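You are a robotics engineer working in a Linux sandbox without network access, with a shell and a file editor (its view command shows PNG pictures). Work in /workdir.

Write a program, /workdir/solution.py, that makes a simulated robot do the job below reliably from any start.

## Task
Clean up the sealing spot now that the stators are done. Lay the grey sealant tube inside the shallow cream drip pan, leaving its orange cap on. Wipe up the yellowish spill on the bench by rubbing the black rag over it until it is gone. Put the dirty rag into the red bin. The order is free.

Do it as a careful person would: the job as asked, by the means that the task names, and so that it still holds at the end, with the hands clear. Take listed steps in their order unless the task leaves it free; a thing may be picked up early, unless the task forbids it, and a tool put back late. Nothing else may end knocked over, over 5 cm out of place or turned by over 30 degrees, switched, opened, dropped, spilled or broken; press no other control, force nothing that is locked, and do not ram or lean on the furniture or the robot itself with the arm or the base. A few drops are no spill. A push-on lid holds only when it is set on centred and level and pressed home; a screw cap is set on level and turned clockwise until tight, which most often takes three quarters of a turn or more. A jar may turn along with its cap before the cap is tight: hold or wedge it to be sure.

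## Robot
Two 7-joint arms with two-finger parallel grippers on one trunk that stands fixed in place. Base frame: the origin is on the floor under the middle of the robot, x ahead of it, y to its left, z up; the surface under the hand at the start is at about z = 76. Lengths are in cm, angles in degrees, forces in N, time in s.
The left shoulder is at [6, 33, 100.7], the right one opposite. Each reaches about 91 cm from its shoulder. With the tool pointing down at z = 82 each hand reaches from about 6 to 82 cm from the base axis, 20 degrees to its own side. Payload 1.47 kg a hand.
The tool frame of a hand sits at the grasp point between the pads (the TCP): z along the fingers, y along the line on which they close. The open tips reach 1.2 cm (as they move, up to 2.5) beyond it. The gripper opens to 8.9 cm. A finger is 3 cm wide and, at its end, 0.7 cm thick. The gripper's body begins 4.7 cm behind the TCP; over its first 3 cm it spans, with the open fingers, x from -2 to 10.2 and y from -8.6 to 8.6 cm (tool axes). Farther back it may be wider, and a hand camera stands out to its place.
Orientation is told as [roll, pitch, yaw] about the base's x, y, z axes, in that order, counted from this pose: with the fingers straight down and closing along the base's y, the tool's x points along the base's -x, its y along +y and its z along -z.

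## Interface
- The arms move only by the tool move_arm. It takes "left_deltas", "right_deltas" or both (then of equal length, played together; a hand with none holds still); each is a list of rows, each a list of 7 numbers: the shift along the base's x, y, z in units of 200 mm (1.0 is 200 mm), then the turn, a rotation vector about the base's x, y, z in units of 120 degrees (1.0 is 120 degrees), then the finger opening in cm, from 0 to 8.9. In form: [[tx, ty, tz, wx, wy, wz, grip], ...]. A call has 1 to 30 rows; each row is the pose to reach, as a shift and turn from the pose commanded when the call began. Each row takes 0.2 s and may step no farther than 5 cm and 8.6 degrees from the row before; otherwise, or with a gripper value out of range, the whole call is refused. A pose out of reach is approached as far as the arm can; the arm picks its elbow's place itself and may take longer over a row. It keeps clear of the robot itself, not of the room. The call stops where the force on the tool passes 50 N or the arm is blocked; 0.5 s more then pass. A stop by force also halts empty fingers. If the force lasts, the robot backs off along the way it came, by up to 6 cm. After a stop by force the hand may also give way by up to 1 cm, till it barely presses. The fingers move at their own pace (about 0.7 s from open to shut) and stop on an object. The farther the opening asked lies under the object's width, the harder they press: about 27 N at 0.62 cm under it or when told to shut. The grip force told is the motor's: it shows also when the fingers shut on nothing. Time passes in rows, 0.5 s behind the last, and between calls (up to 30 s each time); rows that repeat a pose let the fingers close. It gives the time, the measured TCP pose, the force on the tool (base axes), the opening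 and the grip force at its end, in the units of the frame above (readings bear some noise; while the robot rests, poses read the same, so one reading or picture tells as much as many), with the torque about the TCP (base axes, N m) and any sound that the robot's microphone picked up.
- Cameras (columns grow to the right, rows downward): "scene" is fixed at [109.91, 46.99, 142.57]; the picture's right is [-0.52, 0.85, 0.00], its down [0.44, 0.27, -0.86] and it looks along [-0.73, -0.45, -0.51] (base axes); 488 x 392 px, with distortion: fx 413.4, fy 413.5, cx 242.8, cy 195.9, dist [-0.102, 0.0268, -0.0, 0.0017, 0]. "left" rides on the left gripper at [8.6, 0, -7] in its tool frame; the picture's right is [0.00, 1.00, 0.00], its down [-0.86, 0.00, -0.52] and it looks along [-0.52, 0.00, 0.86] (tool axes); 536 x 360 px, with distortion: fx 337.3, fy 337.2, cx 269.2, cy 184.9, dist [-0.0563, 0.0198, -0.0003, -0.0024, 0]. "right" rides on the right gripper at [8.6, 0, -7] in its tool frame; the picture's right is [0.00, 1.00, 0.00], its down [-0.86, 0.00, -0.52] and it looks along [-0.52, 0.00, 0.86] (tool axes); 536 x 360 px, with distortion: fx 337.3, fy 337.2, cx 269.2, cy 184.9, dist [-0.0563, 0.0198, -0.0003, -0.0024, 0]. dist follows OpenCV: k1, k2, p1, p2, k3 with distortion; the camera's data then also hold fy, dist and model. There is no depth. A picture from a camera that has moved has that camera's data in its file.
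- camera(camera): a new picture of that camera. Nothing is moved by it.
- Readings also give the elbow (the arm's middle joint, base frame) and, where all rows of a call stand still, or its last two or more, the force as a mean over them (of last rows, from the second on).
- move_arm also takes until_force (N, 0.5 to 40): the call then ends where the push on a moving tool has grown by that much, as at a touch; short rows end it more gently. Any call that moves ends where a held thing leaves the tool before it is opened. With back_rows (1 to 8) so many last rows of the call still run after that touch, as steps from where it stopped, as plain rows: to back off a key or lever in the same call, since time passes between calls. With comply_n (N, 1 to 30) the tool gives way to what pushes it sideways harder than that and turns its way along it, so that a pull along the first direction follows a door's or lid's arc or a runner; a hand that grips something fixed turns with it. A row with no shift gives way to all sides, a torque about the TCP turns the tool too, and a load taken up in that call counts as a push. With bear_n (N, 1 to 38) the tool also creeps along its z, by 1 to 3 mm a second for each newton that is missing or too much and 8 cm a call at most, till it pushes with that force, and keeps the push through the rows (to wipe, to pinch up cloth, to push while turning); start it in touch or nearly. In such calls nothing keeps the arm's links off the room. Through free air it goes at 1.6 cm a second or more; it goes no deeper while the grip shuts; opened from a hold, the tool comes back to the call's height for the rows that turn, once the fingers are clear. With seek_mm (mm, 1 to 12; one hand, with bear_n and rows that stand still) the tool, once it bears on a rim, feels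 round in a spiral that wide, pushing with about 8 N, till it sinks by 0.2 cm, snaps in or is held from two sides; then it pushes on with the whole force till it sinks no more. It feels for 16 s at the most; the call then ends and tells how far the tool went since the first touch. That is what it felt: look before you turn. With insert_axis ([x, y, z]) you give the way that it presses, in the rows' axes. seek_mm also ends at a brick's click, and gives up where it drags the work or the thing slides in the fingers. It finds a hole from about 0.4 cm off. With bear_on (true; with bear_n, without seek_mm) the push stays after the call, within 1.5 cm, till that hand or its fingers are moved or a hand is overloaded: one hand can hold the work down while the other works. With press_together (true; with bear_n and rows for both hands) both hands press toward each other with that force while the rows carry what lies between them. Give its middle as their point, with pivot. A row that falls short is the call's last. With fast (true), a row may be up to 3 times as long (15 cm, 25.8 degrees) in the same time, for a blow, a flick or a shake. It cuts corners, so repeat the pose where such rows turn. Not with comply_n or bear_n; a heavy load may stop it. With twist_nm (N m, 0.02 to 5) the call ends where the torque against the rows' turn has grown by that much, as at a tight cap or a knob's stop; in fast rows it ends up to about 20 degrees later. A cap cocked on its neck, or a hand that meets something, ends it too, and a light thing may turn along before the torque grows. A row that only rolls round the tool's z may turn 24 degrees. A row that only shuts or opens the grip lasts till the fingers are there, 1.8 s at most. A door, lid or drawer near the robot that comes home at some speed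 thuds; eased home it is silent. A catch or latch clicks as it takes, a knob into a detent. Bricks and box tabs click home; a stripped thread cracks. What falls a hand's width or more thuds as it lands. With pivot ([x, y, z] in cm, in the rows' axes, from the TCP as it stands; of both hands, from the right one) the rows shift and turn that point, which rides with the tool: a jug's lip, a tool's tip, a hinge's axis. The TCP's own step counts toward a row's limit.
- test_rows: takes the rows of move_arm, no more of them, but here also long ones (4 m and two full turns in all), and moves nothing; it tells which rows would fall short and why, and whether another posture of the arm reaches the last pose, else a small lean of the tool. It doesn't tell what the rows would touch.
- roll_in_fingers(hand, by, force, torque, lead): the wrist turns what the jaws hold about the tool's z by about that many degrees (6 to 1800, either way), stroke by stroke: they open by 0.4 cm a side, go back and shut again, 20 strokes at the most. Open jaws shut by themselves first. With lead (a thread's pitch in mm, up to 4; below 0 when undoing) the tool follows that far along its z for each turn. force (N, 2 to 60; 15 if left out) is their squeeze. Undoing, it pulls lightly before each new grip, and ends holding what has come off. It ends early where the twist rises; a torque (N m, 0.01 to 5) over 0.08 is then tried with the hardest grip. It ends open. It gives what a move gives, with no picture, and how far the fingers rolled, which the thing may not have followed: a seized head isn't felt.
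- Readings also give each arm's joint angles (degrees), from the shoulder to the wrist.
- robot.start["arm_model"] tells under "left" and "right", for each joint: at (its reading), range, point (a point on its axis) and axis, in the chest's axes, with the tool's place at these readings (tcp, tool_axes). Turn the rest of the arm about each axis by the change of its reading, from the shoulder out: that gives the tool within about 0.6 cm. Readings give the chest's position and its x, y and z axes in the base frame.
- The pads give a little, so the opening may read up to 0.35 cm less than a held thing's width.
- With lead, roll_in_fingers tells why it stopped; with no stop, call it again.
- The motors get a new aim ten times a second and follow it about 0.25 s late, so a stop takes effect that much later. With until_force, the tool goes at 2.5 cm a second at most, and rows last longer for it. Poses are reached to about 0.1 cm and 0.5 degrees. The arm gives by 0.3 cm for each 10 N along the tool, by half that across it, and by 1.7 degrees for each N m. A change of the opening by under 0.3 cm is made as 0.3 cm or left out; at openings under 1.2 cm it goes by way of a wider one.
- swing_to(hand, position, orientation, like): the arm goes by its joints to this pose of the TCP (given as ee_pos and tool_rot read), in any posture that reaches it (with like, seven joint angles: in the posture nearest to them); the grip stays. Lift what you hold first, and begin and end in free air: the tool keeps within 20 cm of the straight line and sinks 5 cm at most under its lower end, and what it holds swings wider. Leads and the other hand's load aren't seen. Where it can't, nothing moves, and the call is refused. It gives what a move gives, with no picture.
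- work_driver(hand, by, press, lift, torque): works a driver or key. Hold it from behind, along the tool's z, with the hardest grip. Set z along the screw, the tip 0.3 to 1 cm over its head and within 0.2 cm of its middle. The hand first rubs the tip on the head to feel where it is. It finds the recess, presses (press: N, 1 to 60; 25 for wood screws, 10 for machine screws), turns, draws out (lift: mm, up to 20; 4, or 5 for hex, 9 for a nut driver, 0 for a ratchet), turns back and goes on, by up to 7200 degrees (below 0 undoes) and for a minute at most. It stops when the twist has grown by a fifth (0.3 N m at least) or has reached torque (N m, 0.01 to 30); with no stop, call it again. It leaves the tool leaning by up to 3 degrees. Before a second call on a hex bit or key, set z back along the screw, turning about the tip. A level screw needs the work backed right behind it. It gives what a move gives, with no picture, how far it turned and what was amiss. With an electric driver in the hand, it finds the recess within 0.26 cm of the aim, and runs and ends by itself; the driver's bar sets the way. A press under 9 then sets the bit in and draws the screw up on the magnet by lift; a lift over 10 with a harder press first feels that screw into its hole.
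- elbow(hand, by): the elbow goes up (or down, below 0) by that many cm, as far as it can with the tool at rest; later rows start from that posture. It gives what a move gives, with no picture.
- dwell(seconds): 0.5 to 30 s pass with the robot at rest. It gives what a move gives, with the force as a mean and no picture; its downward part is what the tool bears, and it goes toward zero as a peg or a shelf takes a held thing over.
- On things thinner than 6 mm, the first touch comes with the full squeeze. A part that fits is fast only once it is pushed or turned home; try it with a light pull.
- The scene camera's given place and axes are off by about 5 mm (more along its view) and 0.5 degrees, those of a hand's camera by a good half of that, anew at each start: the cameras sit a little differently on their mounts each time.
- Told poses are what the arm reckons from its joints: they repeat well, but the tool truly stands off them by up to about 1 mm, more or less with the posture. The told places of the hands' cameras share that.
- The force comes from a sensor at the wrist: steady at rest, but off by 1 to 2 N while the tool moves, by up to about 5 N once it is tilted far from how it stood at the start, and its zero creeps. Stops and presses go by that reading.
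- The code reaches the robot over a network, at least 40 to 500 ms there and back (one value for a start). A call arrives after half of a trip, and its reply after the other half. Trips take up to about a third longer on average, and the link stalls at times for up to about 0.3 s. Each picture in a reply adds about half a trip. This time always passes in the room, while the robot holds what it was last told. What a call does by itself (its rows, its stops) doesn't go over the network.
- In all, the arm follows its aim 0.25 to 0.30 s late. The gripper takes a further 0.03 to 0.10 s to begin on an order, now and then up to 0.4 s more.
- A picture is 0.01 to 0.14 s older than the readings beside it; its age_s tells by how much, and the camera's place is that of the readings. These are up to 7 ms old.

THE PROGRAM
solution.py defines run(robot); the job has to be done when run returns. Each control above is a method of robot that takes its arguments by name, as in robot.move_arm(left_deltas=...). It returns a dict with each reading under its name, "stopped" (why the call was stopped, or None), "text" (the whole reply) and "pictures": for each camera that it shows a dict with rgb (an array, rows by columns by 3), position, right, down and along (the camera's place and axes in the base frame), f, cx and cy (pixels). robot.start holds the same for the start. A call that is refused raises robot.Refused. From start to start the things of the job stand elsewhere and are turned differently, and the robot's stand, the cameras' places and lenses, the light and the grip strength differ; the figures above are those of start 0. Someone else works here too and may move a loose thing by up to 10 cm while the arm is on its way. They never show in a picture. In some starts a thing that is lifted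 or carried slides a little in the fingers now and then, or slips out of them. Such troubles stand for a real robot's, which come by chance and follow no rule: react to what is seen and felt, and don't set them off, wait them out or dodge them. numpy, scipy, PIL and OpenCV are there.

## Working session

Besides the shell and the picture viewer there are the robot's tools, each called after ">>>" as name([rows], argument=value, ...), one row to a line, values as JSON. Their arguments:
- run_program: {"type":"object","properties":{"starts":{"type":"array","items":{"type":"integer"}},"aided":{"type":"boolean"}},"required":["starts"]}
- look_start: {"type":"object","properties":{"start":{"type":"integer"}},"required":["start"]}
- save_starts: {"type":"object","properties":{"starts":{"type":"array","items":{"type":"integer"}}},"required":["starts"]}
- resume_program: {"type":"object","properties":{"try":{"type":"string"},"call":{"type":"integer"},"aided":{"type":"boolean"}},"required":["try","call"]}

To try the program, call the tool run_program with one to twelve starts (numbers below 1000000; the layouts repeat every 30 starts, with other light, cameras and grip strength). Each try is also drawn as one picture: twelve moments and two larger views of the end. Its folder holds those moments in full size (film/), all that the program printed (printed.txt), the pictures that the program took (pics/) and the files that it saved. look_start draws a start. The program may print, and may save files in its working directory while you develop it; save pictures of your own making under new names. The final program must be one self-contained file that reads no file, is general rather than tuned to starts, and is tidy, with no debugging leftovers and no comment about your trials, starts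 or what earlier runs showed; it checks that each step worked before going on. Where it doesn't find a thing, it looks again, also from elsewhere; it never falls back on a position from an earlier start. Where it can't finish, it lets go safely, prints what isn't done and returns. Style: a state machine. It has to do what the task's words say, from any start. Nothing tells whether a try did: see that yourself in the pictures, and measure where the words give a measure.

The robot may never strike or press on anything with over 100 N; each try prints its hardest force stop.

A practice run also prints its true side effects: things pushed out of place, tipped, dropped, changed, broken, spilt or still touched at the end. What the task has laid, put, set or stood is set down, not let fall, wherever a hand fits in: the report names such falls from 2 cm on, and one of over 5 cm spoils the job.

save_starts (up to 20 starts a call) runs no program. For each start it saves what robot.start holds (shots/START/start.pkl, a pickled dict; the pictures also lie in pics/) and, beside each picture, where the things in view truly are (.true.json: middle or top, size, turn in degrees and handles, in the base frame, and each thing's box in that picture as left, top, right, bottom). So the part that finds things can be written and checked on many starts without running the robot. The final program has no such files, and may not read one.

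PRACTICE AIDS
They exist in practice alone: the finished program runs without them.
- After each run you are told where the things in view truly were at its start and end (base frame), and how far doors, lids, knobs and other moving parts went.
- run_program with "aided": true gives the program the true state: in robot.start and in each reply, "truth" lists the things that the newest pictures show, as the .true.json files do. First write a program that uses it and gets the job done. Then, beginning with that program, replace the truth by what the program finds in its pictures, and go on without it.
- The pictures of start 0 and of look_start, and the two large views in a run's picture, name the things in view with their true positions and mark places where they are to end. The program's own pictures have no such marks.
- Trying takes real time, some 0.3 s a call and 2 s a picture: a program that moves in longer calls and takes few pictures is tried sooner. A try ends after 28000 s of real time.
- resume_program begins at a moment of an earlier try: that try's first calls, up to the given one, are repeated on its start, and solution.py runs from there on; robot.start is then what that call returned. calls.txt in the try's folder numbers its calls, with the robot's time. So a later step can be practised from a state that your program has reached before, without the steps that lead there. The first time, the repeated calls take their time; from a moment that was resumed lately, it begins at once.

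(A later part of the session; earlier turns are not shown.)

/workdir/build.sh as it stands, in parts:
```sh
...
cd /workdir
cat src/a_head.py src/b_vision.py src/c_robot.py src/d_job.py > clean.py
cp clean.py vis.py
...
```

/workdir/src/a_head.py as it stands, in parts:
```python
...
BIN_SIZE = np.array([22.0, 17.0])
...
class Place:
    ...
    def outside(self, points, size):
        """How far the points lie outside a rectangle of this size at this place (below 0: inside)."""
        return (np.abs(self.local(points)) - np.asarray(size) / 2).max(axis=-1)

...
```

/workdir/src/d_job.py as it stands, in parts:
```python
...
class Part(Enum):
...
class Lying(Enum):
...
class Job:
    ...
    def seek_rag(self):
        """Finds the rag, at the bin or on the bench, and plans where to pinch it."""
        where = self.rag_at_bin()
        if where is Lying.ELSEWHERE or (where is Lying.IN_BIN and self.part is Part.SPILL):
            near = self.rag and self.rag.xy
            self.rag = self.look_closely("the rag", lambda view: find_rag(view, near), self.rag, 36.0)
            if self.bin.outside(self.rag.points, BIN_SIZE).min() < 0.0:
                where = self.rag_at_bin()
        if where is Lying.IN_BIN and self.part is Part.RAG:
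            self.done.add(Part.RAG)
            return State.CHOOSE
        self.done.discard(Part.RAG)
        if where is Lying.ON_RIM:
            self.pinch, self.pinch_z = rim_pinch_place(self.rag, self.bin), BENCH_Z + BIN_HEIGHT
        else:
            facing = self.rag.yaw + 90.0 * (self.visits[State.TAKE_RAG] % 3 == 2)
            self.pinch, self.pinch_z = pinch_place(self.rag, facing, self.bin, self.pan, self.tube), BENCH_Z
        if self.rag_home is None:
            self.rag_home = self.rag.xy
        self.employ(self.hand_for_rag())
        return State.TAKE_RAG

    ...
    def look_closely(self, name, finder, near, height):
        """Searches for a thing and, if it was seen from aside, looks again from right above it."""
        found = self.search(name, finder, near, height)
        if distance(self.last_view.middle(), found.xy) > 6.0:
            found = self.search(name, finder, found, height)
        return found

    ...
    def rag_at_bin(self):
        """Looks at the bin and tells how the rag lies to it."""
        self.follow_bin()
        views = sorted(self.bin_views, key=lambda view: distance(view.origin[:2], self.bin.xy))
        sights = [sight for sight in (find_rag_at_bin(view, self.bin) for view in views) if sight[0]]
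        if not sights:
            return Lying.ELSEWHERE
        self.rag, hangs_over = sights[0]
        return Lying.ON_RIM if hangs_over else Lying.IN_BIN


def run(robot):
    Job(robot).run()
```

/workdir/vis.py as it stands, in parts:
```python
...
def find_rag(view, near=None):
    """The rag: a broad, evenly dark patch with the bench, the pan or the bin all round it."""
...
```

```bash
cd /workdir && cat src/b_vision.py
```

```text
# ---------------------------------------------------------------------------------------------- pictures

def bench_white(rgb):
    """The colour of the bench, taken from the brighter of the greyish pixels."""
    pixels = cv2.resize(rgb, None, fx=0.25, fy=0.25, interpolation=cv2.INTER_AREA).reshape(-1, 3).astype(float)
    low, high = pixels.min(axis=1), pixels.max(axis=1)
    greyish = (high < 250) & (low > 0.68 * high)
    if greyish.sum() < 200:
        greyish[:] = True
    pixels, low = pixels[greyish], low[greyish]
    return np.median(pixels[low >= np.percentile(low, 55)], axis=0)


class Colours:
    """Colour classes over the arrays light, warm and green, which are all relative to the bench."""

    def is_dark(self):
        return (self.light < 0.5) & (np.abs(self.warm + 0.05) < 0.35) & (self.green > -0.14)

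    def is_red(self):
        return (self.green < -0.17) & (self.warm > 0.3)

    def is_orange(self):
        return (self.warm > 0.6) & (self.green > 0.06) & (self.light > 0.55)

    def is_greyish(self):
        return (self.light > 0.58) & (np.abs(self.warm - 0.03) < 0.24) & (np.abs(self.green) < 0.11)

    def creaminess(self):
        """0 on the bench under warm and cool light alike, about 1 in the pan and 2 on the spill."""
        return (self.green - 0.22 * self.warm) / 0.035


class View(Colours):
    """One picture with its camera. `clear` is False where the robot itself is in the way."""

    def __init__(self, picture, white, blockers=()):
        self.picture = picture
        self.origin = np.array(picture["position"], float)
        self.axes = np.array([picture["right"], picture["down"], picture["along"]], float)
        rgb = cv2.GaussianBlur(picture["rgb"].astype(np.float32), (0, 0), 0.8)
        red, green, blue = np.moveaxis(np.log((rgb + 4) / (white + 4)).astype(np.float32), 2, 0)
        self.light = np.exp(np.maximum(np.maximum(red, green), blue))
        self.warm = red - blue
        self.green = green - (red + blue) / 2
        clear = np.ones(red.shape, np.uint8)
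        for points in blockers:
            points = points[(points - self.origin) @ self.axes[2] > 2.0]
            if len(points) > 2:
                pixels = np.clip(self.project(points), -3000, 3000).astype(np.int32)
                cv2.fillConvexPoly(clear, cv2.convexHull(pixels), 0)
        self.clear = clear > 0

    def project(self, points):
        """The pixels (column, row) of base-frame points."""
        local = (np.asarray(points, float) - self.origin) @ self.axes.T
        depth = np.maximum(local[..., 2], 1e-3)
        x, y = local[..., 0] / depth, local[..., 1] / depth
        k1, k2, p1, p2, k3 = self.picture.get("dist", np.zeros(5))
        r2 = np.minimum(x * x + y * y, 1.5)
        gain = 1 + k1 * r2 + k2 * r2 ** 2 + k3 * r2 ** 3
        u = x * gain + 2 * p1 * x * y + p2 * (r2 + 2 * x * x)
        v = y * gain + p1 * (r2 + 2 * y * y) + 2 * p2 * x * y
        focal = self.picture["f"], self.picture.get("fy", self.picture["f"])
        return np.stack([focal[0] * u + self.picture["cx"], focal[1] * v + self.picture["cy"]], axis=-1)

    def ground(self, column, row, z):
        """Roughly where a pixel's ray meets the level z."""
        ray = np.array([(column - self.picture["cx"]) / self.picture["f"],
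                        (row - self.picture["cy"]) / self.picture["f"], 1.0]) @ self.axes
        return (self.origin + ray * (z - self.origin[2]) / min(ray[2], -0.1))[:2]

    def middle(self):
        return self.ground(self.picture["cx"], self.picture["cy"], BENCH_Z)


class Plan(Colours):
    """A square part of a view, redrawn from straight above on the level z. Columns run along x, rows along y."""

    def __init__(self, view, z, centre, half, cell):
        self.cell = cell
        steps = np.arange(-round(half / cell), round(half / cell) + 1) * cell
        self.xy = np.stack(np.meshgrid(centre[0] + steps, centre[1] + steps), axis=-1)
        pixels = view.project(np.dstack([self.xy, np.full(self.xy.shape[:2], z)]))
        pixels = np.clip(pixels, -100, 5000).astype(np.float32)
        self.light, self.warm, self.green = (
            cv2.remap(layer, pixels, None, cv2.INTER_LINEAR, borderMode=cv2.BORDER_REPLICATE)
            for layer in (view.light, view.warm, view.green))
        self.clear = cv2.remap(view.clear.astype(np.uint8), pixels, None, cv2.INTER_NEAREST) > 0

    def disc(self, radius):
        size = 2 * max(1, round(radius / self.cell)) + 1
        return cv2.getStructuringElement(cv2.MORPH_ELLIPSE, (size, size))

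    def grow(self, mask, radius):
        """The mask grown by the radius, or shrunk if that is below 0."""
        change = cv2.dilate if radius > 0 else cv2.erode
        return change(mask.astype(np.uint8), self.disc(abs(radius))) > 0

    def blobs(self, mask, least, most):
        """The connected parts of the mask whose area lies in the range."""
        count, labels, stats, _ = cv2.connectedComponentsWithStats(mask.astype(np.uint8))
        areas = stats[:, cv2.CC_STAT_AREA] * self.cell ** 2
        return [labels == k for k in range(1, count) if least <= areas[k] <= most]

    def ring(self, mask, inner, outer):
        away = cv2.distanceTransform((~mask).astype(np.uint8), cv2.DIST_L2, 5) * self.cell
        return (away > inner) & (away <= outer)

    def patch(self, mask):
        points = self.xy[mask]
        _, vectors = np.linalg.eigh(np.cov(points.T))
        depths = cv2.distanceTransform(mask.astype(np.uint8), cv2.DIST_L2, 5)[mask] * self.cell
        return Patch(points.mean(axis=0), fold(bearing(vectors[:, 1])), points, depths, len(points) * self.cell ** 2)

    def sample(self, layer, points):
        """A layer's values at the points; NaN where the plan doesn't show them."""
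        cells = np.round((points - self.xy[0, 0]) / self.cell).astype(int)
        kept = np.clip(cells, 0, len(self.xy) - 1)
        shown = (cells == kept).all(axis=-1) & self.clear[kept[..., 1], kept[..., 0]]
        return np.where(shown, layer[kept[..., 1], kept[..., 0]], np.nan)


def share(mask, within):
    """The part of `within` that the mask covers."""
    return np.count_nonzero(mask & within) / max(1, np.count_nonzero(within))


# ---------------------------------------------------------------------------------------------- finding things

def find_tube(view, near=None):
    """The tube, by its tapered orange cap and the black band behind it. Its yaw points toward the cap.

    With `near`, the cap alone is enough if it is still at that place.
    """
    plan = Plan(view, BENCH_Z + 1.9, view.middle(), min(42.0, view.origin[2] - BENCH_Z + 6), 0.15)
    best, best_contrast = None, 0.25
    for blob in plan.blobs(plan.is_orange() & plan.clear, 1.3, 9.0):
        cap = plan.patch(blob)
        along, across = cap.local(cap.points).T
        taper = np.sign((along.min() + along.max()) / 2 - along).mean()
        if not (2.8 < np.ptp(along) < 5.5 and 0.85 < np.ptp(across) < 0.45 * np.ptp(along) and abs(taper) > 0.05):
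            continue
        yaw = cap.yaw if taper > 0 else cap.yaw + 180.0
        tube = Place(cap.xy - TUBE_CAP_AT * unit(yaw), yaw)
        contrast = 1.0 if near and tube.agrees(near, 2.0, 12.0) else band_contrast(plan, tube)
        if contrast > best_contrast:
            best, best_contrast = tube, contrast
    return best and aim_at_band(plan, best)


def band_contrast(plan, tube):
    """How much darker the band's place is than the barrel before it and the ground on either side."""
    def light(along, across, percentile):
        values = plan.sample(plan.light, tube.point(*np.meshgrid(along, across)))
        return np.nanpercentile(values, percentile) if np.isfinite(values).mean() > 0.4 else np.nan

    band_along = TUBE_BAND_AT + np.linspace(-1.1, 1.1, 7)
    band = light(band_along, np.linspace(-1.3, 1.3, 11), 40)
    barrel = light(np.linspace(-0.5, 3.0, 9), np.linspace(-0.9, 0.9, 7), 70)
    beside = light(2 * band_along - TUBE_BAND_AT, [-3.0, -2.5, 2.5, 3.0], 90)
    contrast = 1 - band / np.minimum(barrel, 1.2 * beside)
    return contrast if np.isfinite(contrast) else 0.0


def shows_band(view, tube):
    """Whether the tube's band is where it should be, for close views that don't show the cap."""
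    return band_contrast(Plan(view, BENCH_Z + 1.9, tube.xy, 10.0, 0.15), tube) > 0.33


def aim_at_band(plan, tube):
    """Turns the tube about its cap until its axis runs through the middle of the band."""
    near_band = (Place(tube.point(TUBE_BAND_AT), tube.yaw).outside(plan.xy, (4.0, 4.4)) < 0) & plan.clear
    if not near_band.any():
        return tube
    level = np.percentile(plan.light[near_band], [10, 85]).mean()
    marked = near_band & ((plan.light < level) | (plan.warm > 0.5))
    marked = plan.grow(plan.grow(marked, 0.5), -0.5)
    if marked.sum() * plan.cell ** 2 < 3.0:
        return tube
    cap = tube.point(TUBE_CAP_AT)
    yaw = bearing(cap - plan.xy[marked].mean(axis=0))
    return Place(cap - TUBE_CAP_AT * unit(yaw), yaw) if abs(fold(yaw - tube.yaw)) < 5.0 else tube


def find_pan(view, near=None):
    """The pan, by a rectangle of dark rim round a cream floor. With `near`, a part of it in view is enough."""
    z = BENCH_Z + PAN_HEIGHT - 0.2
    if near is None:
        rough, _ = match_pan(Plan(view, z, view.middle(), 45.0, 0.5), np.arange(0, 180, 4.0))
    else:
        rough, _ = match_pan(Plan(view, z, near.xy, 28.0, 0.5), near.yaw + np.arange(-24, 25, 4.0))
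    plan = Plan(view, z, rough.xy, 18.0, 0.25)
    pan, ridge = match_pan(plan, rough.yaw + np.arange(-3, 4, 1.0))
    edge = pan.outside(plan.xy, PAN_SIZE)
    rim, floor = np.abs(edge + 0.25) < 0.3, (edge < -1) & plan.clear & (plan.light > 0.55)
    if share(plan.clear, rim) < (0.7 if near is None else 0.25) or not floor.any():
        return None
    if ridge[rim & plan.clear].mean() - ridge[floor].mean() < 0.45:
        return None
    if near is None and np.median(plan.creaminess()[floor]) < 0.45:
        return None
    return Place(pan.xy, fold(pan.yaw))


def match_pan(plan, yaws):
    """The place that fits the pan best, and the picture of thin dark lines that it was fitted to."""
    lines = cv2.morphologyEx(np.log(plan.light), cv2.MORPH_BLACKHAT, plan.disc(1.0))
    ridge = (np.clip(lines / 0.35, 0, 1) * plan.clear).astype(np.float32)
    cream = (np.clip(plan.creaminess(), -0.5, 1.2) * (plan.light > 0.55) * plan.clear).astype(np.float32)
    steps = np.arange(-round(18 / plan.cell), round(18 / plan.cell) + 1) * plan.cell
    offsets = np.stack(np.meshgrid(steps, steps), axis=-1)
    best, best_score = None, -np.inf
    for yaw in yaws:
        edge = Place(np.zeros(2), yaw).outside(offsets, PAN_SIZE)
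        rim, floor, around = (
            (weights / weights.sum()).astype(np.float32)
            for weights in (np.exp(-((edge + 0.25) / (1.2 * plan.cell)) ** 2), edge < -1, (edge > 0.8) & (edge < 2.5)))
        score = (cv2.filter2D(ridge, -1, rim - 0.7 * floor, borderType=cv2.BORDER_CONSTANT)
                 + 0.4 * cv2.filter2D(cream, -1, floor - around, borderType=cv2.BORDER_CONSTANT))
        if score.max() > best_score:
            best_score = score.max()
            best = Place(plan.xy[np.unravel_index(score.argmax(), score.shape)], yaw)
    return best, ridge


def find_rag(view, near=None):
    """The rag: a broad, evenly dark patch with the bench, the pan or the bin all round it."""
    plan = Plan(view, BENCH_Z + 1.2, view.middle(), 42.0, 0.25)
    dark = plan.grow(plan.grow(plan.is_dark() & plan.clear, -0.5), 0.5)
    ground = (plan.is_greyish() & (plan.light > 0.65)) | plan.is_red()
    best, best_score = None, 0.0
    for blob in plan.blobs(dark, 25.0, 380.0):
        patch, ring = plan.patch(blob), plan.ring(blob, 0.6, 2.0)
        holes = 1 - share(blob, plan.grow(plan.grow(blob, 1.5), -1.5))
        framed = share(ground, ring & plan.clear)
        if patch.depths.max() < 1.8 or holes > 0.12 or framed < 0.55 or share(plan.clear, ring) < 0.5:
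            continue
        if np.median(plan.creaminess()[blob]) < -0.3:
            continue
        score = framed * min(patch.area, 100.0) / (1 + (0 if near is None else distance(patch.xy, near) / 20))
        if score > best_score:
            best, best_score = patch, score
    return best


def dark_share(view, points, z):
    """The part of the visible points on the level z that is as dark as the rag."""
    plan = Plan(view, z, points.mean(axis=0), 16.0, 0.25)
    dark = plan.sample(plan.is_dark().astype(float), points)
    return float(np.nanmean(dark)) if np.isfinite(dark).any() else 0.0


def find_rag_at_bin(view, bin_place):
    """The rag as seen through the bin's mouth, on the level of the rim, and whether it hangs over the rim."""
    plan = Plan(view, BENCH_Z + BIN_HEIGHT, bin_place.xy, 22.0, 0.2)
    edge = bin_place.outside(plan.xy, BIN_SIZE)
    dark = plan.grow(plan.grow(plan.is_dark() & plan.clear & (edge < 4.0), -0.4), 0.4)
    blobs = [blob for blob in plan.blobs(dark, 4.0, 500.0) if share(edge < -0.3, blob) > 0.1]
    if not blobs:
        return None, False
    rag = np.any(blobs, axis=0)
    overhang = rag & (edge > 0.8)
    on_bench = plan.ring(rag, 0.0, 0.5) & plan.is_greyish() & plan.clear & (edge > -1.0)
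    return plan.patch(rag), np.count_nonzero(overhang | on_bench) * plan.cell ** 2 > 1.2


def find_bin(views, near=None):
    """The bin: the place at which its outline covers the red of all the views best."""
    evidence = [bin_evidence(view) for view in views]
    evidence = [item for item in evidence if item is not None]
    if not evidence:
        return None
    if near is None:
        guesses = [Place(centre, yaw) for _, _, centre in evidence for yaw in (0.0, 60.0, 120.0)]
    else:
        guesses = [near] + [Place(centre, near.yaw) for _, _, centre in evidence]

    def cover(place):
        return sum(float(weights[bin_outline(view, place)].sum()) for view, weights, _ in evidence)

    best = max((climb(cover, guess) for guess in guesses), key=cover)
    all_red = sum(float(weights[weights > 0].sum()) for _, weights, _ in evidence)
    return Place(best.xy, fold(best.yaw, 90.0)) if cover(best) > 0.6 * all_red else None


def bin_evidence(view):
    """Half-size weights, above 0 on the bin's red and below 0 where something else is plain to see."""
    red = (view.is_red() & view.clear)[::2, ::2]
    count, labels, stats, centres = cv2.connectedComponentsWithStats(red.astype(np.uint8))
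    if count < 2:
        return None
    areas = stats[1:, cv2.CC_STAT_AREA]
    centre = view.ground(*(2 * centres[1 + areas.argmax()]), BENCH_Z + BIN_HEIGHT / 2)
    pixel_area = (2 * distance(at(centre, BENCH_Z + BIN_HEIGHT), view.origin) / view.picture["f"]) ** 2
    if areas.max() * pixel_area < 30.0:
        return None
    red = np.isin(labels, 1 + np.flatnonzero(areas > 0.15 * areas.max()))
    other = (view.clear & ~view.is_dark() & ~view.is_red())[::2, ::2]
    return view, (red - 0.5 * other) * pixel_area, centre


def bin_outline(view, place):
    """The half-size mask that the bin would fill at this place."""
    signs = np.array([[1, 1], [1, -1], [-1, -1], [-1, 1]])
    corners = []
    for size, z in ((BIN_SIZE, BENCH_Z + BIN_HEIGHT), (BIN_FOOT, BENCH_Z)):
        local = np.concatenate([signs * (size / 2 - cut) for cut in ([0.0, 1.0], [1.0, 0.0])])
        corners += [at(xy, z) for xy in place.point(local[:, 0], local[:, 1])]
    pixels = np.clip(view.project(corners) / 2, -2000, 2000)
    mask = np.zeros(view.clear[::2, ::2].shape, np.uint8)
    cv2.fillConvexPoly(mask, cv2.convexHull(np.round(pixels * 8).astype(np.int32)), 1, shift=3)
    return mask > 0


def climb(score, place):
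    """Shifts and turns the place, in ever smaller steps, for as long as that raises the score."""
    best = score(place)
    for step in (3.0, 1.5, 0.7, 0.3, 0.15):
        for _ in range(12):
            moves = [Place(place.xy + step * unit(angle), place.yaw) for angle in (0, 90, 180, 270)]
            moves += [Place(place.xy, place.yaw + turn * step) for turn in (-5, 5)]
            scores = [score(move) for move in moves]
            if max(scores) <= best:
                break
            best, place = max(scores), moves[int(np.argmax(scores))]
    return place


def is_yellowish(plan, bench, least):
    """Where the plan is yellower than the cells marked as `bench`."""
    green = cv2.GaussianBlur(plan.green, (0, 0), 0.15 / plan.cell) - np.median(plan.green[bench])
    warm = cv2.GaussianBlur(plan.warm, (0, 0), 0.15 / plan.cell) - np.median(plan.warm[bench])
    return (green > least) & (green - 0.22 * warm > 0.5 * least) & (warm > least) & (plan.light > 0.6) & plan.clear


def find_spill(view, pan):
    """The spill: the largest yellowish patch with bare bench round it, together with the drops beside it."""
    plan = Plan(view, BENCH_Z, view.middle(), min(42.0, view.origin[2] - BENCH_Z), 0.2)
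    off_pan = pan.outside(plan.xy, PAN_SIZE) > 1.0 if pan else np.ones_like(plan.clear)
    bench = plan.is_greyish() & (plan.creaminess() < 0.7) & plan.clear & off_pan
    if not bench.any():
        return None
    yellowish = is_yellowish(plan, bench, 0.075) & off_pan & (plan.warm < 0.45) & (plan.creaminess() > 1.2)
    blobs = [blob for blob in plan.blobs(plan.grow(plan.grow(yellowish, 0.4), -0.4), 0.5, 150.0)
             if is_flat_on_bench(plan, blob, bench)]
    if not blobs:
        return None
    largest = max(blobs, key=np.count_nonzero)
    if largest.sum() * plan.cell ** 2 < 6.0:
        return None
    nearby = plan.ring(largest, -1.0, 4.0)
    return plan.patch(np.any([blob for blob in blobs if (blob & nearby).any()], axis=0))


def is_flat_on_bench(plan, blob, bench):
    """Whether the blob has bench round it and no dark edge or groove, as a solid thing would have."""
    whole = plan.grow(blob, 0.4)
    shaded = plan.light < 0.62 * np.median(plan.light[blob])
    return share(bench, plan.ring(blob, 0.6, 2.0)) > 0.6 and share(shaded, whole) < 0.05


class SpillWatch:
    """Remembers the bench round the spill as it was, and tells from later views what is left on it."""
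    HALF, CELL = 15.0, 0.15

    def __init__(self, view, spill, pan):
        self.centre = spill.xy
        plan = self.plan(view)
        cells = np.round((spill.points - plan.xy[0, 0]) / self.CELL).astype(int).clip(0, len(plan.xy) - 1)
        wet = np.zeros_like(plan.clear)
        wet[cells[:, 1], cells[:, 0]] = True
        self.wet = plan.grow(wet, 0.5)
        around = plan.ring(self.wet, 0.5, 3.0) & plan.clear
        bare = plan.clear & (plan.light > 0.62 * np.median(plan.light[around])) & ~is_yellowish(plan, around, 0.035)
        if pan:
            bare &= pan.outside(plan.xy, PAN_SIZE) > 1.5
        self.bare = plan.grow(plan.grow(bare | plan.grow(self.wet, 0.6), 0.5), -0.5)
        self.zone = plan.grow(self.bare, -0.6) & plan.ring(self.wet, -1.0, 5.0)
        self.xy = plan.xy
        self.stroke = max((0, 30, -30, 60, -60, 90), key=lambda yaw: round(self.room(yaw), 2))

    def plan(self, view):
        return Plan(view, BENCH_Z, self.centre, self.HALF, self.CELL)

    def room(self, yaw):
        """The part of the ground swept by strokes in this direction that is bare bench."""
        return share(self.bare, Place(self.centre, yaw).outside(self.xy, (26.0, 13.0)) < 0)

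    def inspect(self, views):
        """The part of the zone that the views show, and the points in it that are still yellowish."""
        seen, left = np.zeros_like(self.zone), np.zeros_like(self.zone)
        for view in views:
            plan = self.plan(view)
            lit = plan.grow(plan.grow(plan.clear & (plan.light > 0.6), 0.5), -1.1) & plan.clear & self.zone
            if share(lit, self.zone) > 0.1:
                seen |= lit
                for blob in plan.blobs(is_yellowish(plan, lit, 0.04) & lit, 0.2, np.inf):
                    left |= blob
        return min(share(seen, self.wet & self.zone), share(seen, self.zone) + 0.15), self.xy[left]
```

```bash
cd /workdir && cat src/c_robot.py; cat src/e_debug.py; cat mkscen.py
```

```text
# ---------------------------------------------------------------------------------------------- the robot

def overlook(xy, height):
    """The pose in which a hand's camera looks straight down on xy from this height above the bench."""
    turn = attitude(0.0, CAMERA_LEAN)
    return Pose(at(xy, BENCH_Z + height) - (turn * FINGERS_DOWN).apply(CAMERA_IN_TOOL), turn)


def parking(hand):
    """The pose in which an idle hand waits at its own side and looks across the bench."""
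    roll = Rotation.from_euler("x", -35.0 * SIDE[hand], degrees=True)
    return Pose(np.array([36.0, 62.0 * SIDE[hand], 110.0]), roll)


def above(hand, pose, z):
    """The pose raised to z or kept higher. Far out it is drawn in too, since the arm reaches less far up there."""
    climb, outward = max(0.0, z - pose.position[2]), pose.position[:2] - SHOULDER[hand]
    inward = np.clip(np.linalg.norm(outward) - EASY_REACH, 0.0, 0.45 * climb)
    return Pose(pose.position + at(-inward * unit(bearing(outward)), climb), pose.turn)


class Rig:
    """The robot's moves and cameras, with its latest readings."""

    def __init__(self, robot):
        self.robot = robot
        self.reading = robot.start
        self.grip = {hand: OPEN for hand in SIDE}
        self.white = {name: bench_white(picture["rgb"]) for name, picture in robot.start["pictures"].items()}
        self.scene_error = np.zeros(2)

    def pose(self, hand):
        return Pose(np.array(self.reading[f"{hand}_ee_pos"], float),
                    Rotation.from_euler("xyz", self.reading[f"{hand}_tool_rot"], degrees=True))

    def height(self, hand):
        return self.pose(hand).position[2]

    def opening(self, hand):
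        return self.reading[f"{hand}_opening"]

    def weigh(self, hand):
        """The downward pull on the resting hand, from the sensor's own zero."""
        self.reading = self.robot.dwell(seconds=0.5)
        return -self.reading[f"{hand}_contact_force"][2]

    def row(self, hand, pose, grip=None):
        here = self.pose(hand)
        shift = (pose.position - here.position) / 20.0
        turn = (pose.turn * here.turn.inv()).as_rotvec(degrees=True) / 120.0
        return [float(value) for value in (*shift, *turn, self.grip[hand] if grip is None else grip)]

    def steps(self, hand, poses, step):
        """The way through the poses, in steps that are short enough for rows."""
        last, way = self.pose(hand), []
        for pose in poses:
            shift, turn = pose.position - last.position, (pose.turn * last.turn.inv()).as_rotvec()
            count = int(np.ceil(max(np.linalg.norm(shift) / step, np.degrees(np.linalg.norm(turn)) / 7.5, 1)))
            way += [Pose(last.position + shift * part, Rotation.from_rotvec(turn * part) * last.turn)
                    for part in np.arange(1, count + 1) / count]
            last = pose
        return way

    def play(self, hand, rows, **options):
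        """One call of move_arm. Tells whether it ended at a touch; any other stop is trouble."""
        self.reading = self.robot.move_arm(**{f"{hand}_deltas": rows}, **options)
        self.grip[hand] = rows[-1][6]
        stopped = self.reading["stopped"]
        if stopped and not ("until_force" in options and "as much as was asked" in stopped):
            raise Trouble(stopped)
        return bool(stopped)

    def reaches(self, hand, *poses):
        reply = self.robot.test_rows(**{f"{hand}_deltas": [self.row(hand, pose) for pose in poses]})
        return "every row is in reach" in reply["text"]

    def confirm(self, hand, pose):
        here = self.pose(hand)
        if distance(here.position, pose.position) > 1.0 or (here.turn * pose.turn.inv()).magnitude() > 0.08:
            raise Trouble(f"the {hand} hand did not get to {np.round(pose.position)}")

    def move(self, hand, *poses, step=4.0, grip=None):
        way = self.steps(hand, poses, step)
        for first in range(0, len(way), ROWS_PER_CALL):
            self.play(hand, [self.row(hand, pose, grip) for pose in way[first:first + ROWS_PER_CALL]])
        self.confirm(hand, poses[-1])

    def rise(self, hand, z, step=4.0):
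        if self.height(hand) < z - 0.5:
            self.move(hand, above(hand, self.pose(hand), z), step=step)

    def route(self, hand, pose):
        """The poses that lead up, across and down to this one."""
        return [above(hand, self.pose(hand), TRAVEL_Z), above(hand, pose, TRAVEL_Z), pose]

    def travel(self, hand, pose, grip):
        """Takes an empty hand to the pose. The fingers change their opening only once they are clear."""
        self.rise(hand, TRAVEL_Z)
        self.move(hand, *self.route(hand, pose)[1:], grip=grip)

    def swing(self, hand, pose, posture):
        """Goes to the pose by the joints, to take up a known posture."""
        self.rise(hand, SWING_Z)
        self.reading = self.robot.swing_to(hand=hand, position=pose.position.tolist(), like=posture,
                                           orientation=pose.turn.as_euler("xyz", degrees=True).tolist())
        self.confirm(hand, pose)

    def touch(self, hand, z, force):
        """Lowers the hand slowly until it feels the force or gets to z. Tells whether it felt it."""
        way = self.steps(hand, [self.pose(hand).lifted(z)], 0.5)
        for first in range(0, len(way), ROWS_PER_CALL):
            rows = [self.row(hand, pose) for pose in way[first:first + ROWS_PER_CALL]]
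            if self.play(hand, rows, until_force=force):
                return True
        return False

    def withdraw(self, hand, length):
        here = self.pose(hand)
        self.move(hand, Pose(here.points([0.0, 0.0, -length]), here.turn), step=2.0)

    def set_grip(self, hand, opening, rows=1, **options):
        openings = np.linspace(self.grip[hand], opening, rows + 1)[1:]
        self.play(hand, [[0.0] * 6 + [float(value)] for value in openings], **options)

    def rub(self, hand, points, force):
        """Draws the pinched rag through the points while it bears on the bench."""
        here = self.pose(hand)
        way = self.steps(hand, [Pose(at(xy, here.position[2]), here.turn) for xy in points], 2.5)
        for first in range(0, len(way), ROWS_PER_CALL):
            level = self.height(hand)
            rows = [self.row(hand, pose.lifted(level)) for pose in way[first:first + ROWS_PER_CALL]]
            self.play(hand, rows, bear_n=force)
            if self.opening(hand) < RAG_WIDTHS[0]:
                raise Trouble("the rag came out of the fingers")

    def look(self, camera):
        picture = self.robot.camera(camera=camera)["pictures"][camera]
        if camera == "scene":
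            picture = {**picture, "position": np.array(picture["position"]) - at(self.scene_error, 0.0)}
        blockers = [part for hand in SIDE for part in self.outline(hand, whole=hand != camera)]
        return View(picture, self.white[camera], blockers)

    def outline(self, hand, whole):
        """Convex sets of points that enclose the fingers and, if `whole`, the gripper and the forearm too."""
        pose, half = self.pose(hand), self.opening(hand) / 2
        tip = TIP + 0.2 - 1.3 * (2 * half / OPEN) ** 3
        section = ((-0.15, tip), (1.0, tip), (-0.15, -3.0), (3.2, -3.0))
        parts = [pose.points([[x, side * (half + y), z] for x in (-1.7, 1.7) for y, z in section]) for side in (1, -1)]
        if whole:
            elbow = np.array(self.reading[f"{hand}_elbow"]) + box(*[[-7.0, 7.0]] * 3)
            wrist = pose.points(box([-7.0, 7.0], [-7.0, 7.0], [-19.0, -32.0]))
            parts += [pose.points(box([-2.5, 2.5], [-half - 4.5, half + 4.5], [-2.0, -10.0])),
                      pose.points(box([0.0, 11.5], [-3.0, 3.0], [-4.5, -12.0])),
                      pose.points(box([-4.5, 4.5], [-5.0, 5.0], [-6.0, -20.0])),
                      np.concatenate([wrist, elbow])]
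        return parts



# ---- development only
import builtins, pickle, time as _time
_LOG = open('log.txt', 'w')
def _log(*a): builtins.print(*a, file=_LOG, flush=True)
def _f(p): return None if p is None else f"({p.xy[0]:.1f},{p.xy[1]:.1f},{p.yaw:.0f})"
_SHOTS = []
class _Spy:
    def __init__(s, r): s._r = r; s.start = r.start; s.Refused = r.Refused; s.n = 0
    def __getattr__(s, k):
        f = getattr(s._r, k)
        def g(**kw):
            s.n += 1
            try: o = f(**kw)
            except Exception as e: _log('   ', s.n, k, 'EXC', e); raise
            if k == 'test_rows': _log('   ', s.n, k, o['text'][:150].replace('\n', ' '))
            elif k != 'camera':
                h = kw.get('hand') or ('left' if 'left_deltas' in kw else 'right')
                extra = [l[:260] for l in o['text'].split('\n') if l and not l.startswith(('left', 'right', 'chest', 'time_s')) and 'as much as was' not in l]
                _log('   ', s.n, k, h[0], len(kw.get(h + '_deltas', [])), {a: b for a, b in kw.items() if a in ('until_force', 'bear_n')} or '', 't', o['time_s'], [round(a, 1) for a in o[h + '_ee_pos']], [round(a) for a in o[h + '_tool_rot']], 'F', o[h + '_contact_force'], 'w', o[h + '_opening'], o[h + '_finger_force'], 'j', [round(a) for a in o[h + '_joint angles']], 'TOUCH' if o['stopped'] else '', extra or '')
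            return o
        return g
def _wrap(name):
    f = getattr(Job, name)
    def g(s):
        _log(name.upper(), 'tube', _f(s.tube), 'pan', _f(s.pan), 'rag', _f(s.rag), 'bin', _f(s.bin), 'spill', _f(s.spill), 'pinch', _f(s.pinch), 'res', None if s.residue is None else len(s.residue), 'clean', s.clean_checks)
        s.rig.tag = name
        try: return f(s)
        except Exception as e: _log('  TROUBLE', repr(e)); raise
    setattr(Job, name, g)
for _s in State:
    if _s not in (State.END, State.CHOOSE): _wrap(_s.name.lower())
_look = Rig.look
def _look2(s, c):
    v = _look(s, c)
    _SHOTS.append(dict(tag=s.tag, cam=c, n=s.robot.n, pic=v.picture, white=s.white[c], read={k: x for k, x in s.reading.items() if k not in ('pictures', 'truth', 'text')}))
    return v
Rig.look = _look2
def run(robot):
    job = Job(_Spy(robot))
    try: job.run()
    finally:
        builtins.print('visits', {k.name: v for k, v in job.visits.items() if v > 1 and k is not State.CHOOSE}, 't', job.rig.reading['time_s'])
        for e in _SHOTS: e['pic'] = {**e['pic'], 'rgb': cv2.imencode('.png', e['pic']['rgb'])[1]}
        pickle.dump(_SHOTS, open('shots.pkl', 'wb'))
import sys,pickle
from truth import load
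table={}
for a in sys.argv[1:]:
    n,name=a.split('='); table[round(load(int(n))['pictures']['scene']['position'][0],2)]=name
open('src/f_scen.py','w').write(f"_TABLE={table!r}\n"+open('src/scen_body.py').read())
```

```bash
cd /workdir && grep -n "TROUBLE\|^[A-Z]" runs/016_start41/log.txt | cut -c1-220 | tail -40 | head -24; ls runs | tail -8
```

```text
56:CHECK_SPILL tube (58.1,-13.4,-55) pan (58.1,-13.7,-89) rag (39.7,-3.3,32) bin (39.4,19.2,87) spill (50.3,-34.0,-75) pinch (39.4,-2.7,32) res 278 clean 0
58:WIPE tube (58.1,-13.4,-55) pan (58.1,-13.7,-89) rag (39.7,-3.3,32) bin (39.4,19.2,87) spill (50.3,-34.0,-75) pinch (39.4,-2.7,32) res 0 clean 1
66:CHECK_SPILL tube (58.1,-13.4,-55) pan (58.1,-13.7,-89) rag (39.7,-3.3,32) bin (39.4,19.2,87) spill (50.3,-34.0,-75) pinch (39.4,-2.7,32) res 0 clean 1
68:BIN_RAG tube (58.1,-13.4,-55) pan (58.1,-13.7,-89) rag (39.7,-3.3,32) bin (39.4,19.2,87) spill (50.3,-34.0,-75) pinch (39.4,-2.7,32) res 0 clean 2
78:SEEK_RAG tube (58.1,-13.4,-55) pan (58.1,-13.7,-89) rag (39.4,19.2,87) bin (39.4,19.2,87) spill (50.3,-34.0,-75) pinch (39.4,-2.7,32) res 0 clean 2
80:SEEK_RAG tube (58.1,-13.4,-55) pan (58.1,-13.7,-89) rag (40.8,20.9,56) bin (39.4,19.2,87) spill (50.3,-34.0,-75) pinch (39.4,-2.7,32) res 0 clean 1
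89:TAKE_RAG tube (58.1,-13.4,-55) pan (58.1,-13.7,-89) rag (43.8,16.9,-21) bin (39.4,19.2,87) spill (50.3,-34.0,-75) pinch (45.8,15.8,-21) res 0 clean 1
91:  TROUBLE Trouble('the rag is no longer where it was')
92:RECOVER tube (58.1,-13.4,-55) pan (58.1,-13.7,-89) rag (43.8,16.9,-21) bin (39.4,19.2,87) spill (50.3,-34.0,-75) pinch (45.8,15.8,-21) res 0 clean 1
99:SEEK_RAG tube (58.1,-13.4,-55) pan (58.1,-13.7,-89) rag (43.8,16.9,-21) bin (39.4,19.2,87) spill (50.3,-34.0,-75) pinch (45.8,15.8,-21) res 0 clean 1
106:TAKE_RAG tube (58.1,-13.4,-55) pan (58.1,-13.7,-89) rag (38.7,12.7,51) bin (39.1,17.4,86) spill (50.3,-34.0,-75) pinch (37.9,11.8,51) res 0 clean 1
108:  TROUBLE Trouble('the rag is no longer where it was')
109:RECOVER tube (58.1,-13.4,-55) pan (58.1,-13.7,-89) rag (38.7,12.7,51) bin (39.1,17.4,86) spill (50.3,-34.0,-75) pinch (37.9,11.8,51) res 0 clean 1
116:SEEK_RAG tube (58.1,-13.4,-55) pan (58.1,-13.7,-89) rag (38.7,12.7,51) bin (39.1,17.4,86) spill (50.3,-34.0,-75) pinch (37.9,11.8,51) res 0 clean 1
123:TAKE_RAG tube (58.1,-13.4,-55) pan (58.1,-13.7,-89) rag (38.7,12.7,51) bin (39.1,17.4,86) spill (50.3,-34.0,-75) pinch (38.7,11.0,71) res 0 clean 1
125:  TROUBLE Trouble('the rag is no longer where it was')
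126:RECOVER tube (58.1,-13.4,-55) pan (58.1,-13.7,-89) rag (38.7,12.7,51) bin (39.1,17.4,86) spill (50.3,-34.0,-75) pinch (38.7,11.0,71) res 0 clean 1
133:SEEK_RAG tube (58.1,-13.4,-55) pan (58.1,-13.7,-89) rag (38.7,12.7,51) bin (39.1,17.4,86) spill (50.3,-34.0,-75) pinch (38.7,11.0,71) res 0 clean 1
140:TAKE_RAG tube (58.1,-13.4,-55) pan (58.1,-13.7,-89) rag (38.8,13.1,56) bin (39.1,17.4,86) spill (50.3,-34.0,-75) pinch (38.7,11.6,76) res 0 clean 1
142:  TROUBLE Trouble('the rag is no longer where it was')
143:RECOVER tube (58.1,-13.4,-55) pan (58.1,-13.7,-89) rag (38.8,13.1,56) bin (39.1,17.4,86) spill (50.3,-34.0,-75) pinch (38.7,11.6,76) res 0 clean 1
150:SEEK_RAG tube (58.1,-13.4,-55) pan (58.1,-13.7,-89) rag (38.8,13.1,56) bin (39.1,17.4,86) spill (50.3,-34.0,-75) pinch (38.7,11.6,76) res 0 clean 1
159:TAKE_RAG tube (58.1,-13.4,-55) pan (58.1,-13.7,-89) rag (44.0,15.8,-32) bin (39.1,17.4,86) spill (50.3,-34.0,-75) pinch (41.9,16.6,58) res 0 clean 1
161:  TROUBLE Trouble('the rag is no longer where it was')
015_start1027
015_start1028
015_start1030
015_start1031
016_start41
016_start42
016_start43
016_start44
```

```bash
cd /workdir && cp -r src src_v3 && python3 - <<'E'
p='src/d_job.py'; s=open(p).read()
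old=s[s.index("        where = self.rag_at_bin()\n        if where is Lying.ELSEWHERE or"):s.index("        if where is Lying.IN_BIN and self.part is Part.RAG:")]
new='''        where = self.rag_at_bin()
        if where is Lying.ELSEWHERE or (where is Lying.IN_BIN and self.part is Part.SPILL):
            last = self.bin if where is Lying.IN_BIN else self.rag
            self.rag = self.look_closely("the rag", lambda view: find_rag(view, last and last.xy), last, 36.0)
            if self.bin.outside(self.rag.points, BIN_SIZE).min() < 0.0:
                where = self.rag_at_bin()
'''
s=s.replace(old,new)
old='''        self.rag, hangs_over = sights[0]
        return Lying.ON_RIM if hangs_over else Lying.IN_BIN
'''
new='''        rag, hangs_over = sights[0]
        if not hangs_over:
            return Lying.IN_BIN
        self.rag = rag
        return Lying.ON_RIM
'''
assert old in s
s=s.replace(old,new)
open(p,'w').write(s)
E
python3 mkscen.py 41=reopen 45=reopen 46=reopen && ./build.sh dev src/f_scen.py
```

```text
1290 clean.py
```

>>> run_program(starts=[41,45,46], aided=true)

```text
start 41: the program ran to its end; ended at 237 s after 151 calls; force stops 0; side effects: none; picture: runs/017_start41/film.png
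truly, at the start (base frame, cm): sealant tube middle [39.3, -23.0, 77.2], turned 0.0 degrees; drip pan middle [57.8, -14.0, 76.8], turned -88.0 degrees; rag middle [40.0, -3.1, 76.9], its own corners [[32.1, -2.0, 76.1], [33.3, -11.1, 76.6], [48.6, -2.2, 77.0], [46.6, 3.3, 76.0]], 59% lying open; reject bin middle [39.1, 18.7, 79.7], turned 86.0 degrees; bare stator middle [50.0, -50.4, 80.2], turned -90.0 degrees; sealed stator middle [39.0, -50.2, 80.2], turned 157.0 degrees; nozzle cap middle [46.1, -23.0, 77.8], turned 0.0 degrees; bare stator middle [49.8, -50.6, 77.4], turned -58.0 degrees; test button middle [56.0, 17.0, 81.4], slid to -0.0 (shut 0.0, open 0.4); bare stator middle [61.0, -50.5, 80.2], turned 160.0 degrees; bare stator middle [38.8, -50.6, 77.4], turned -109.0 degrees; bare stator middle [60.8, -50.5, 77.4], turned -7.0 degrees; tester power switch middle [60.8, 22.0, 82.2], turned to -0.0 degrees (shut 0.0, open 50.0); sealed stator middle [49.9, -62.4, 80.2], turned -28.0 degrees; grooved block middle [60.0, 3.0, 76.5], turned -90.0 degrees; upper stator tray middle [55.4, -62.4, 80.5], turned -90.0 degrees
truly, at the end (base frame, cm): sealant tube middle [57.8, -13.5, 77.5], turned -52.0 degrees; drip pan middle [57.7, -14.0, 76.8], turned -88.0 degrees; rag middle [38.2, 20.6, 77.6], its own corners [[36.6, 16.9, 76.9], [39.9, 16.0, 76.7], [38.1, 21.0, 76.5], [38.5, 26.0, 76.4]], 27% lying open; reject bin middle [39.1, 18.7, 79.7], turned 86.0 degrees; nozzle cap middle [62.0, -19.0, 78.1], turned -52.0 degrees; rubber stamp middle [36.0, 64.0, 79.9], turned -86.0 degrees; solvent spray trigger middle [80.0, 7.1, 98.5], turned to -0.0 degrees (shut 0.0, open 20.0); grooved block middle [60.0, 3.0, 76.5], turned -90.0 degrees; pad of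 batch slips middle [37.5, 49.0, 76.4], turned -86.0 degrees; ink pad middle [53.5, 61.5, 76.8], turned -90.0 degrees; parts brush middle [77.0, -10.0, 77.7], turned -82.0 degrees; solvent spray middle [80.5, 3.5, 89.5], turned -82.0 degrees; wash beaker middle [80.0, -23.0, 80.7], turned -90.0 degrees; marker pen middle [52.0, 48.5, 76.9], turned -8.0 degrees; test button middle [56.0, 17.0, 81.4], slid to -0.0 (shut 0.0, open 0.4)
truly, parts that move: test button slides from 0 (shut) to 4 (open) mm: -0 at the start, -0 to -0 on the way, -0 at the end; tester power switch turns from 0 (shut) to 50 (open) degrees: -0 at the start, -0 to -0 on the way, -0 at the end; solvent spray trigger turns from 0 (shut) to 20 (open) degrees: -0 at the start, -0 to -0 on the way, -0 at the end; tester lid turns from 0 (shut) to 95 (open) degrees: -0 at the start, -0 to -0 on the way, -0 at the end; contact pad slides from 0 (shut) to 3 (open) mm: -0 at the start, -0 to -0 on the way, -0 at the end
scenario reopen
Done: laying the tube in the drip pan
Done: wiping up the spill
Done: putting the rag into the red bin
visits {'SEEK_TUBE': 2, 'SEEK_RAG': 4, 'TAKE_RAG': 2, 'WIPE': 4, 'CHECK_SPILL': 4, 'BIN_RAG': 2, 'REVIEW': 2} t 236.5

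start 45: the program ran to its end; ended at 242 s after 147 calls; force stops 0; side effects: none; picture: runs/017_start45/film.png
truly, at the start (base frame, cm): sealant tube middle [39.3, -18.0, 77.2], turned 0.0 degrees; drip pan middle [57.7, -9.0, 76.8], turned -89.0 degrees; rag middle [40.0, 1.9, 76.9], its own corners [[32.1, 3.0, 76.1], [33.3, -6.1, 76.6], [48.6, 2.8, 77.0], [46.6, 8.3, 76.0]], 59% lying open; reject bin middle [39.3, 22.1, 79.7], turned 83.0 degrees; sealed stator middle [39.0, -45.2, 80.2], turned 157.0 degrees; bare stator middle [50.0, -45.4, 80.2], turned -90.0 degrees; bare stator middle [38.8, -45.6, 77.4], turned -109.0 degrees; nozzle cap middle [46.1, -18.0, 77.8], turned 0.0 degrees; bare stator middle [49.8, -45.6, 77.4], turned -58.0 degrees; bare stator middle [61.0, -45.5, 80.2], turned 160.0 degrees; sealed stator middle [39.0, -57.5, 80.2], turned -62.0 degrees; sealed stator middle [49.9, -57.4, 80.2], turned -28.0 degrees; bare stator middle [60.8, -45.5, 77.4], turned -7.0 degrees; test button middle [56.0, 22.0, 81.4], slid to -0.0 (shut 0.0, open 0.4); bare stator middle [38.8, -57.6, 77.4], turned 28.0 degrees; upper stator tray middle [55.4, -57.5, 80.5], turned -90.0 degrees
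truly, at the end (base frame, cm): sealant tube middle [57.8, -8.7, 77.5], turned -52.0 degrees; drip pan middle [57.7, -9.0, 76.8], turned -89.0 degrees; rag middle [40.0, 22.7, 77.8], its own corners [[41.5, 23.7, 76.6], [42.7, 27.2, 76.5], [36.6, 23.6, 76.4], [39.0, 18.5, 76.4]], 22% lying open; reject bin middle [39.3, 22.1, 79.7], turned 83.0 degrees; nozzle cap middle [62.1, -14.1, 78.1], turned -52.0 degrees; rubber stamp middle [36.0, 69.0, 79.9], turned -86.0 degrees; pad of batch slips middle [37.5, 54.0, 76.4], turned -86.0 degrees; grooved block middle [60.0, 8.0, 76.5], turned -90.0 degrees; ink pad middle [53.5, 66.5, 76.8], turned -90.0 degrees; parts brush middle [77.0, -5.0, 77.7], turned -82.0 degrees; marker pen middle [52.0, 53.5, 76.9], turned -8.0 degrees; solvent spray middle [80.5, 8.5, 89.5], turned -82.0 degrees; wash beaker middle [80.0, -18.0, 80.7], turned -90.0 degrees; test button middle [56.0, 22.0, 81.4], slid to -0.0 (shut 0.0, open 0.4); tester lid middle [59.2, 36.5, 84.7], turned to -0.0 degrees (shut 0.0, open 95.0); contact pad middle [59.5, 36.5, 83.7], slid to -0.0 (shut 0.0, open 0.3)
truly, parts that move: test button slides from 0 (shut) to 4 (open) mm: -0 at the start, -0 to -0 on the way, -0 at the end; tester lid turns from 0 (shut) to 95 (open) degrees: -0 at the start, -0 to -0 on the way, -0 at the end; contact pad slides from 0 (shut) to 3 (open) mm: -0 at the start, -0 to -0 on the way, -0 at the end; tester power switch turns from 0 (shut) to 50 (open) degrees: -0 at the start, -0 to -0 on the way, -0 at the end
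scenario reopen
Done: laying the tube in the drip pan
Done: wiping up the spill
Done: putting the rag into the red bin
visits {'SEEK_TUBE': 2, 'SEEK_RAG': 4, 'TAKE_RAG': 2, 'WIPE': 4, 'CHECK_SPILL': 4, 'BIN_RAG': 2, 'REVIEW': 2} t 240.6

start 46: the program ran to its end; ended at 332 s after 207 calls; force stops 0; side effects: none; picture: runs/017_start46/film.png
truly, at the start (base frame, cm): sealant tube middle [49.3, -13.0, 77.2], turned 0.0 degrees; drip pan middle [67.7, -4.0, 76.8], turned -89.0 degrees; rag middle [50.0, 6.9, 76.9], its own corners [[42.1, 8.0, 76.1], [43.3, -1.1, 76.6], [58.6, 7.8, 77.0], [56.6, 13.3, 76.0]], 59% lying open; reject bin middle [48.4, 31.6, 79.7], turned 94.0 degrees; nozzle cap middle [56.1, -13.0, 77.8], turned 0.0 degrees; sealed stator middle [49.0, -40.3, 80.2], turned 157.0 degrees; bare stator middle [48.8, -40.6, 77.4], turned -109.0 degrees; bare stator middle [60.0, -40.4, 80.2], turned -90.0 degrees; bare stator middle [59.8, -40.6, 77.4], turned -58.0 degrees; bare stator middle [71.0, -40.5, 80.2], turned 160.0 degrees; sealed stator middle [49.0, -52.5, 80.2], turned -62.0 degrees
truly, at the end (base frame, cm): sealant tube middle [67.7, -3.9, 77.5], turned -53.0 degrees; drip pan middle [67.7, -4.0, 76.8], turned -89.0 degrees; rag middle [47.0, 33.4, 77.8], its own corners [[44.8, 29.3, 76.4], [46.7, 29.5, 76.5], [49.4, 31.7, 76.7], [46.1, 38.0, 76.4]], 22% lying open; reject bin middle [48.4, 31.6, 79.7], turned 94.0 degrees; nozzle cap middle [71.8, -9.5, 78.1], turned -53.0 degrees; solvent spray trigger middle [90.0, 17.1, 98.5], turned to -0.0 degrees (shut 0.0, open 20.0); rubber stamp middle [46.0, 74.0, 79.9], turned -86.0 degrees; pad of batch slips middle [47.5, 59.0, 76.4], turned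 -86.0 degrees; grooved block middle [70.0, 13.0, 76.5], turned -90.0 degrees; parts brush middle [87.0, 0.0, 77.7], turned -82.0 degrees; solvent spray middle [90.5, 13.5, 89.5], turned -82.0 degrees; wash beaker middle [90.0, -13.0, 80.7], turned -90.0 degrees; test button middle [66.0, 27.0, 81.4], slid to -0.0 (shut 0.0, open 0.4); marker pen middle [62.0, 58.5, 76.9], turned -8.0 degrees; ink pad middle [63.5, 71.5, 76.8], turned -90.0 degrees; tester power switch middle [70.8, 32.0, 82.2], turned to -0.0 degrees (shut 0.0, open 50.0)
truly, parts that move: solvent spray trigger turns from 0 (shut) to 20 (open) degrees: -0 at the start, -0 to -0 on the way, -0 at the end; test button slides from 0 (shut) to 4 (open) mm: -0 at the start, -0 to -0 on the way, -0 at the end; tester power switch turns from 0 (shut) to 50 (open) degrees: -0 at the start, -0 to -0 on the way, -0 at the end; tester lid turns from 0 (shut) to 95 (open) degrees: -0 at the start, -0 to -0 on the way, -0 at the end; contact pad slides from 0 (shut) to 3 (open) mm: -0 at the start, -0 to -0 on the way, -0 at the end; tool drawer slides from 0 (shut) to 300 (open) mm: 0 at the start, 0 to 0 on the way, 0 at the end
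scenario reopen
TAKE_RAG: the rag is no longer where it was
Done: laying the tube in the drip pan
Done: wiping up the spill
Done: putting the rag into the red bin
visits {'SEEK_TUBE': 2, 'SEEK_RAG': 6, 'TAKE_RAG': 4, 'WIPE': 5, 'CHECK_SPILL': 4, 'BIN_RAG': 2, 'REVIEW': 2} t 331.1
```

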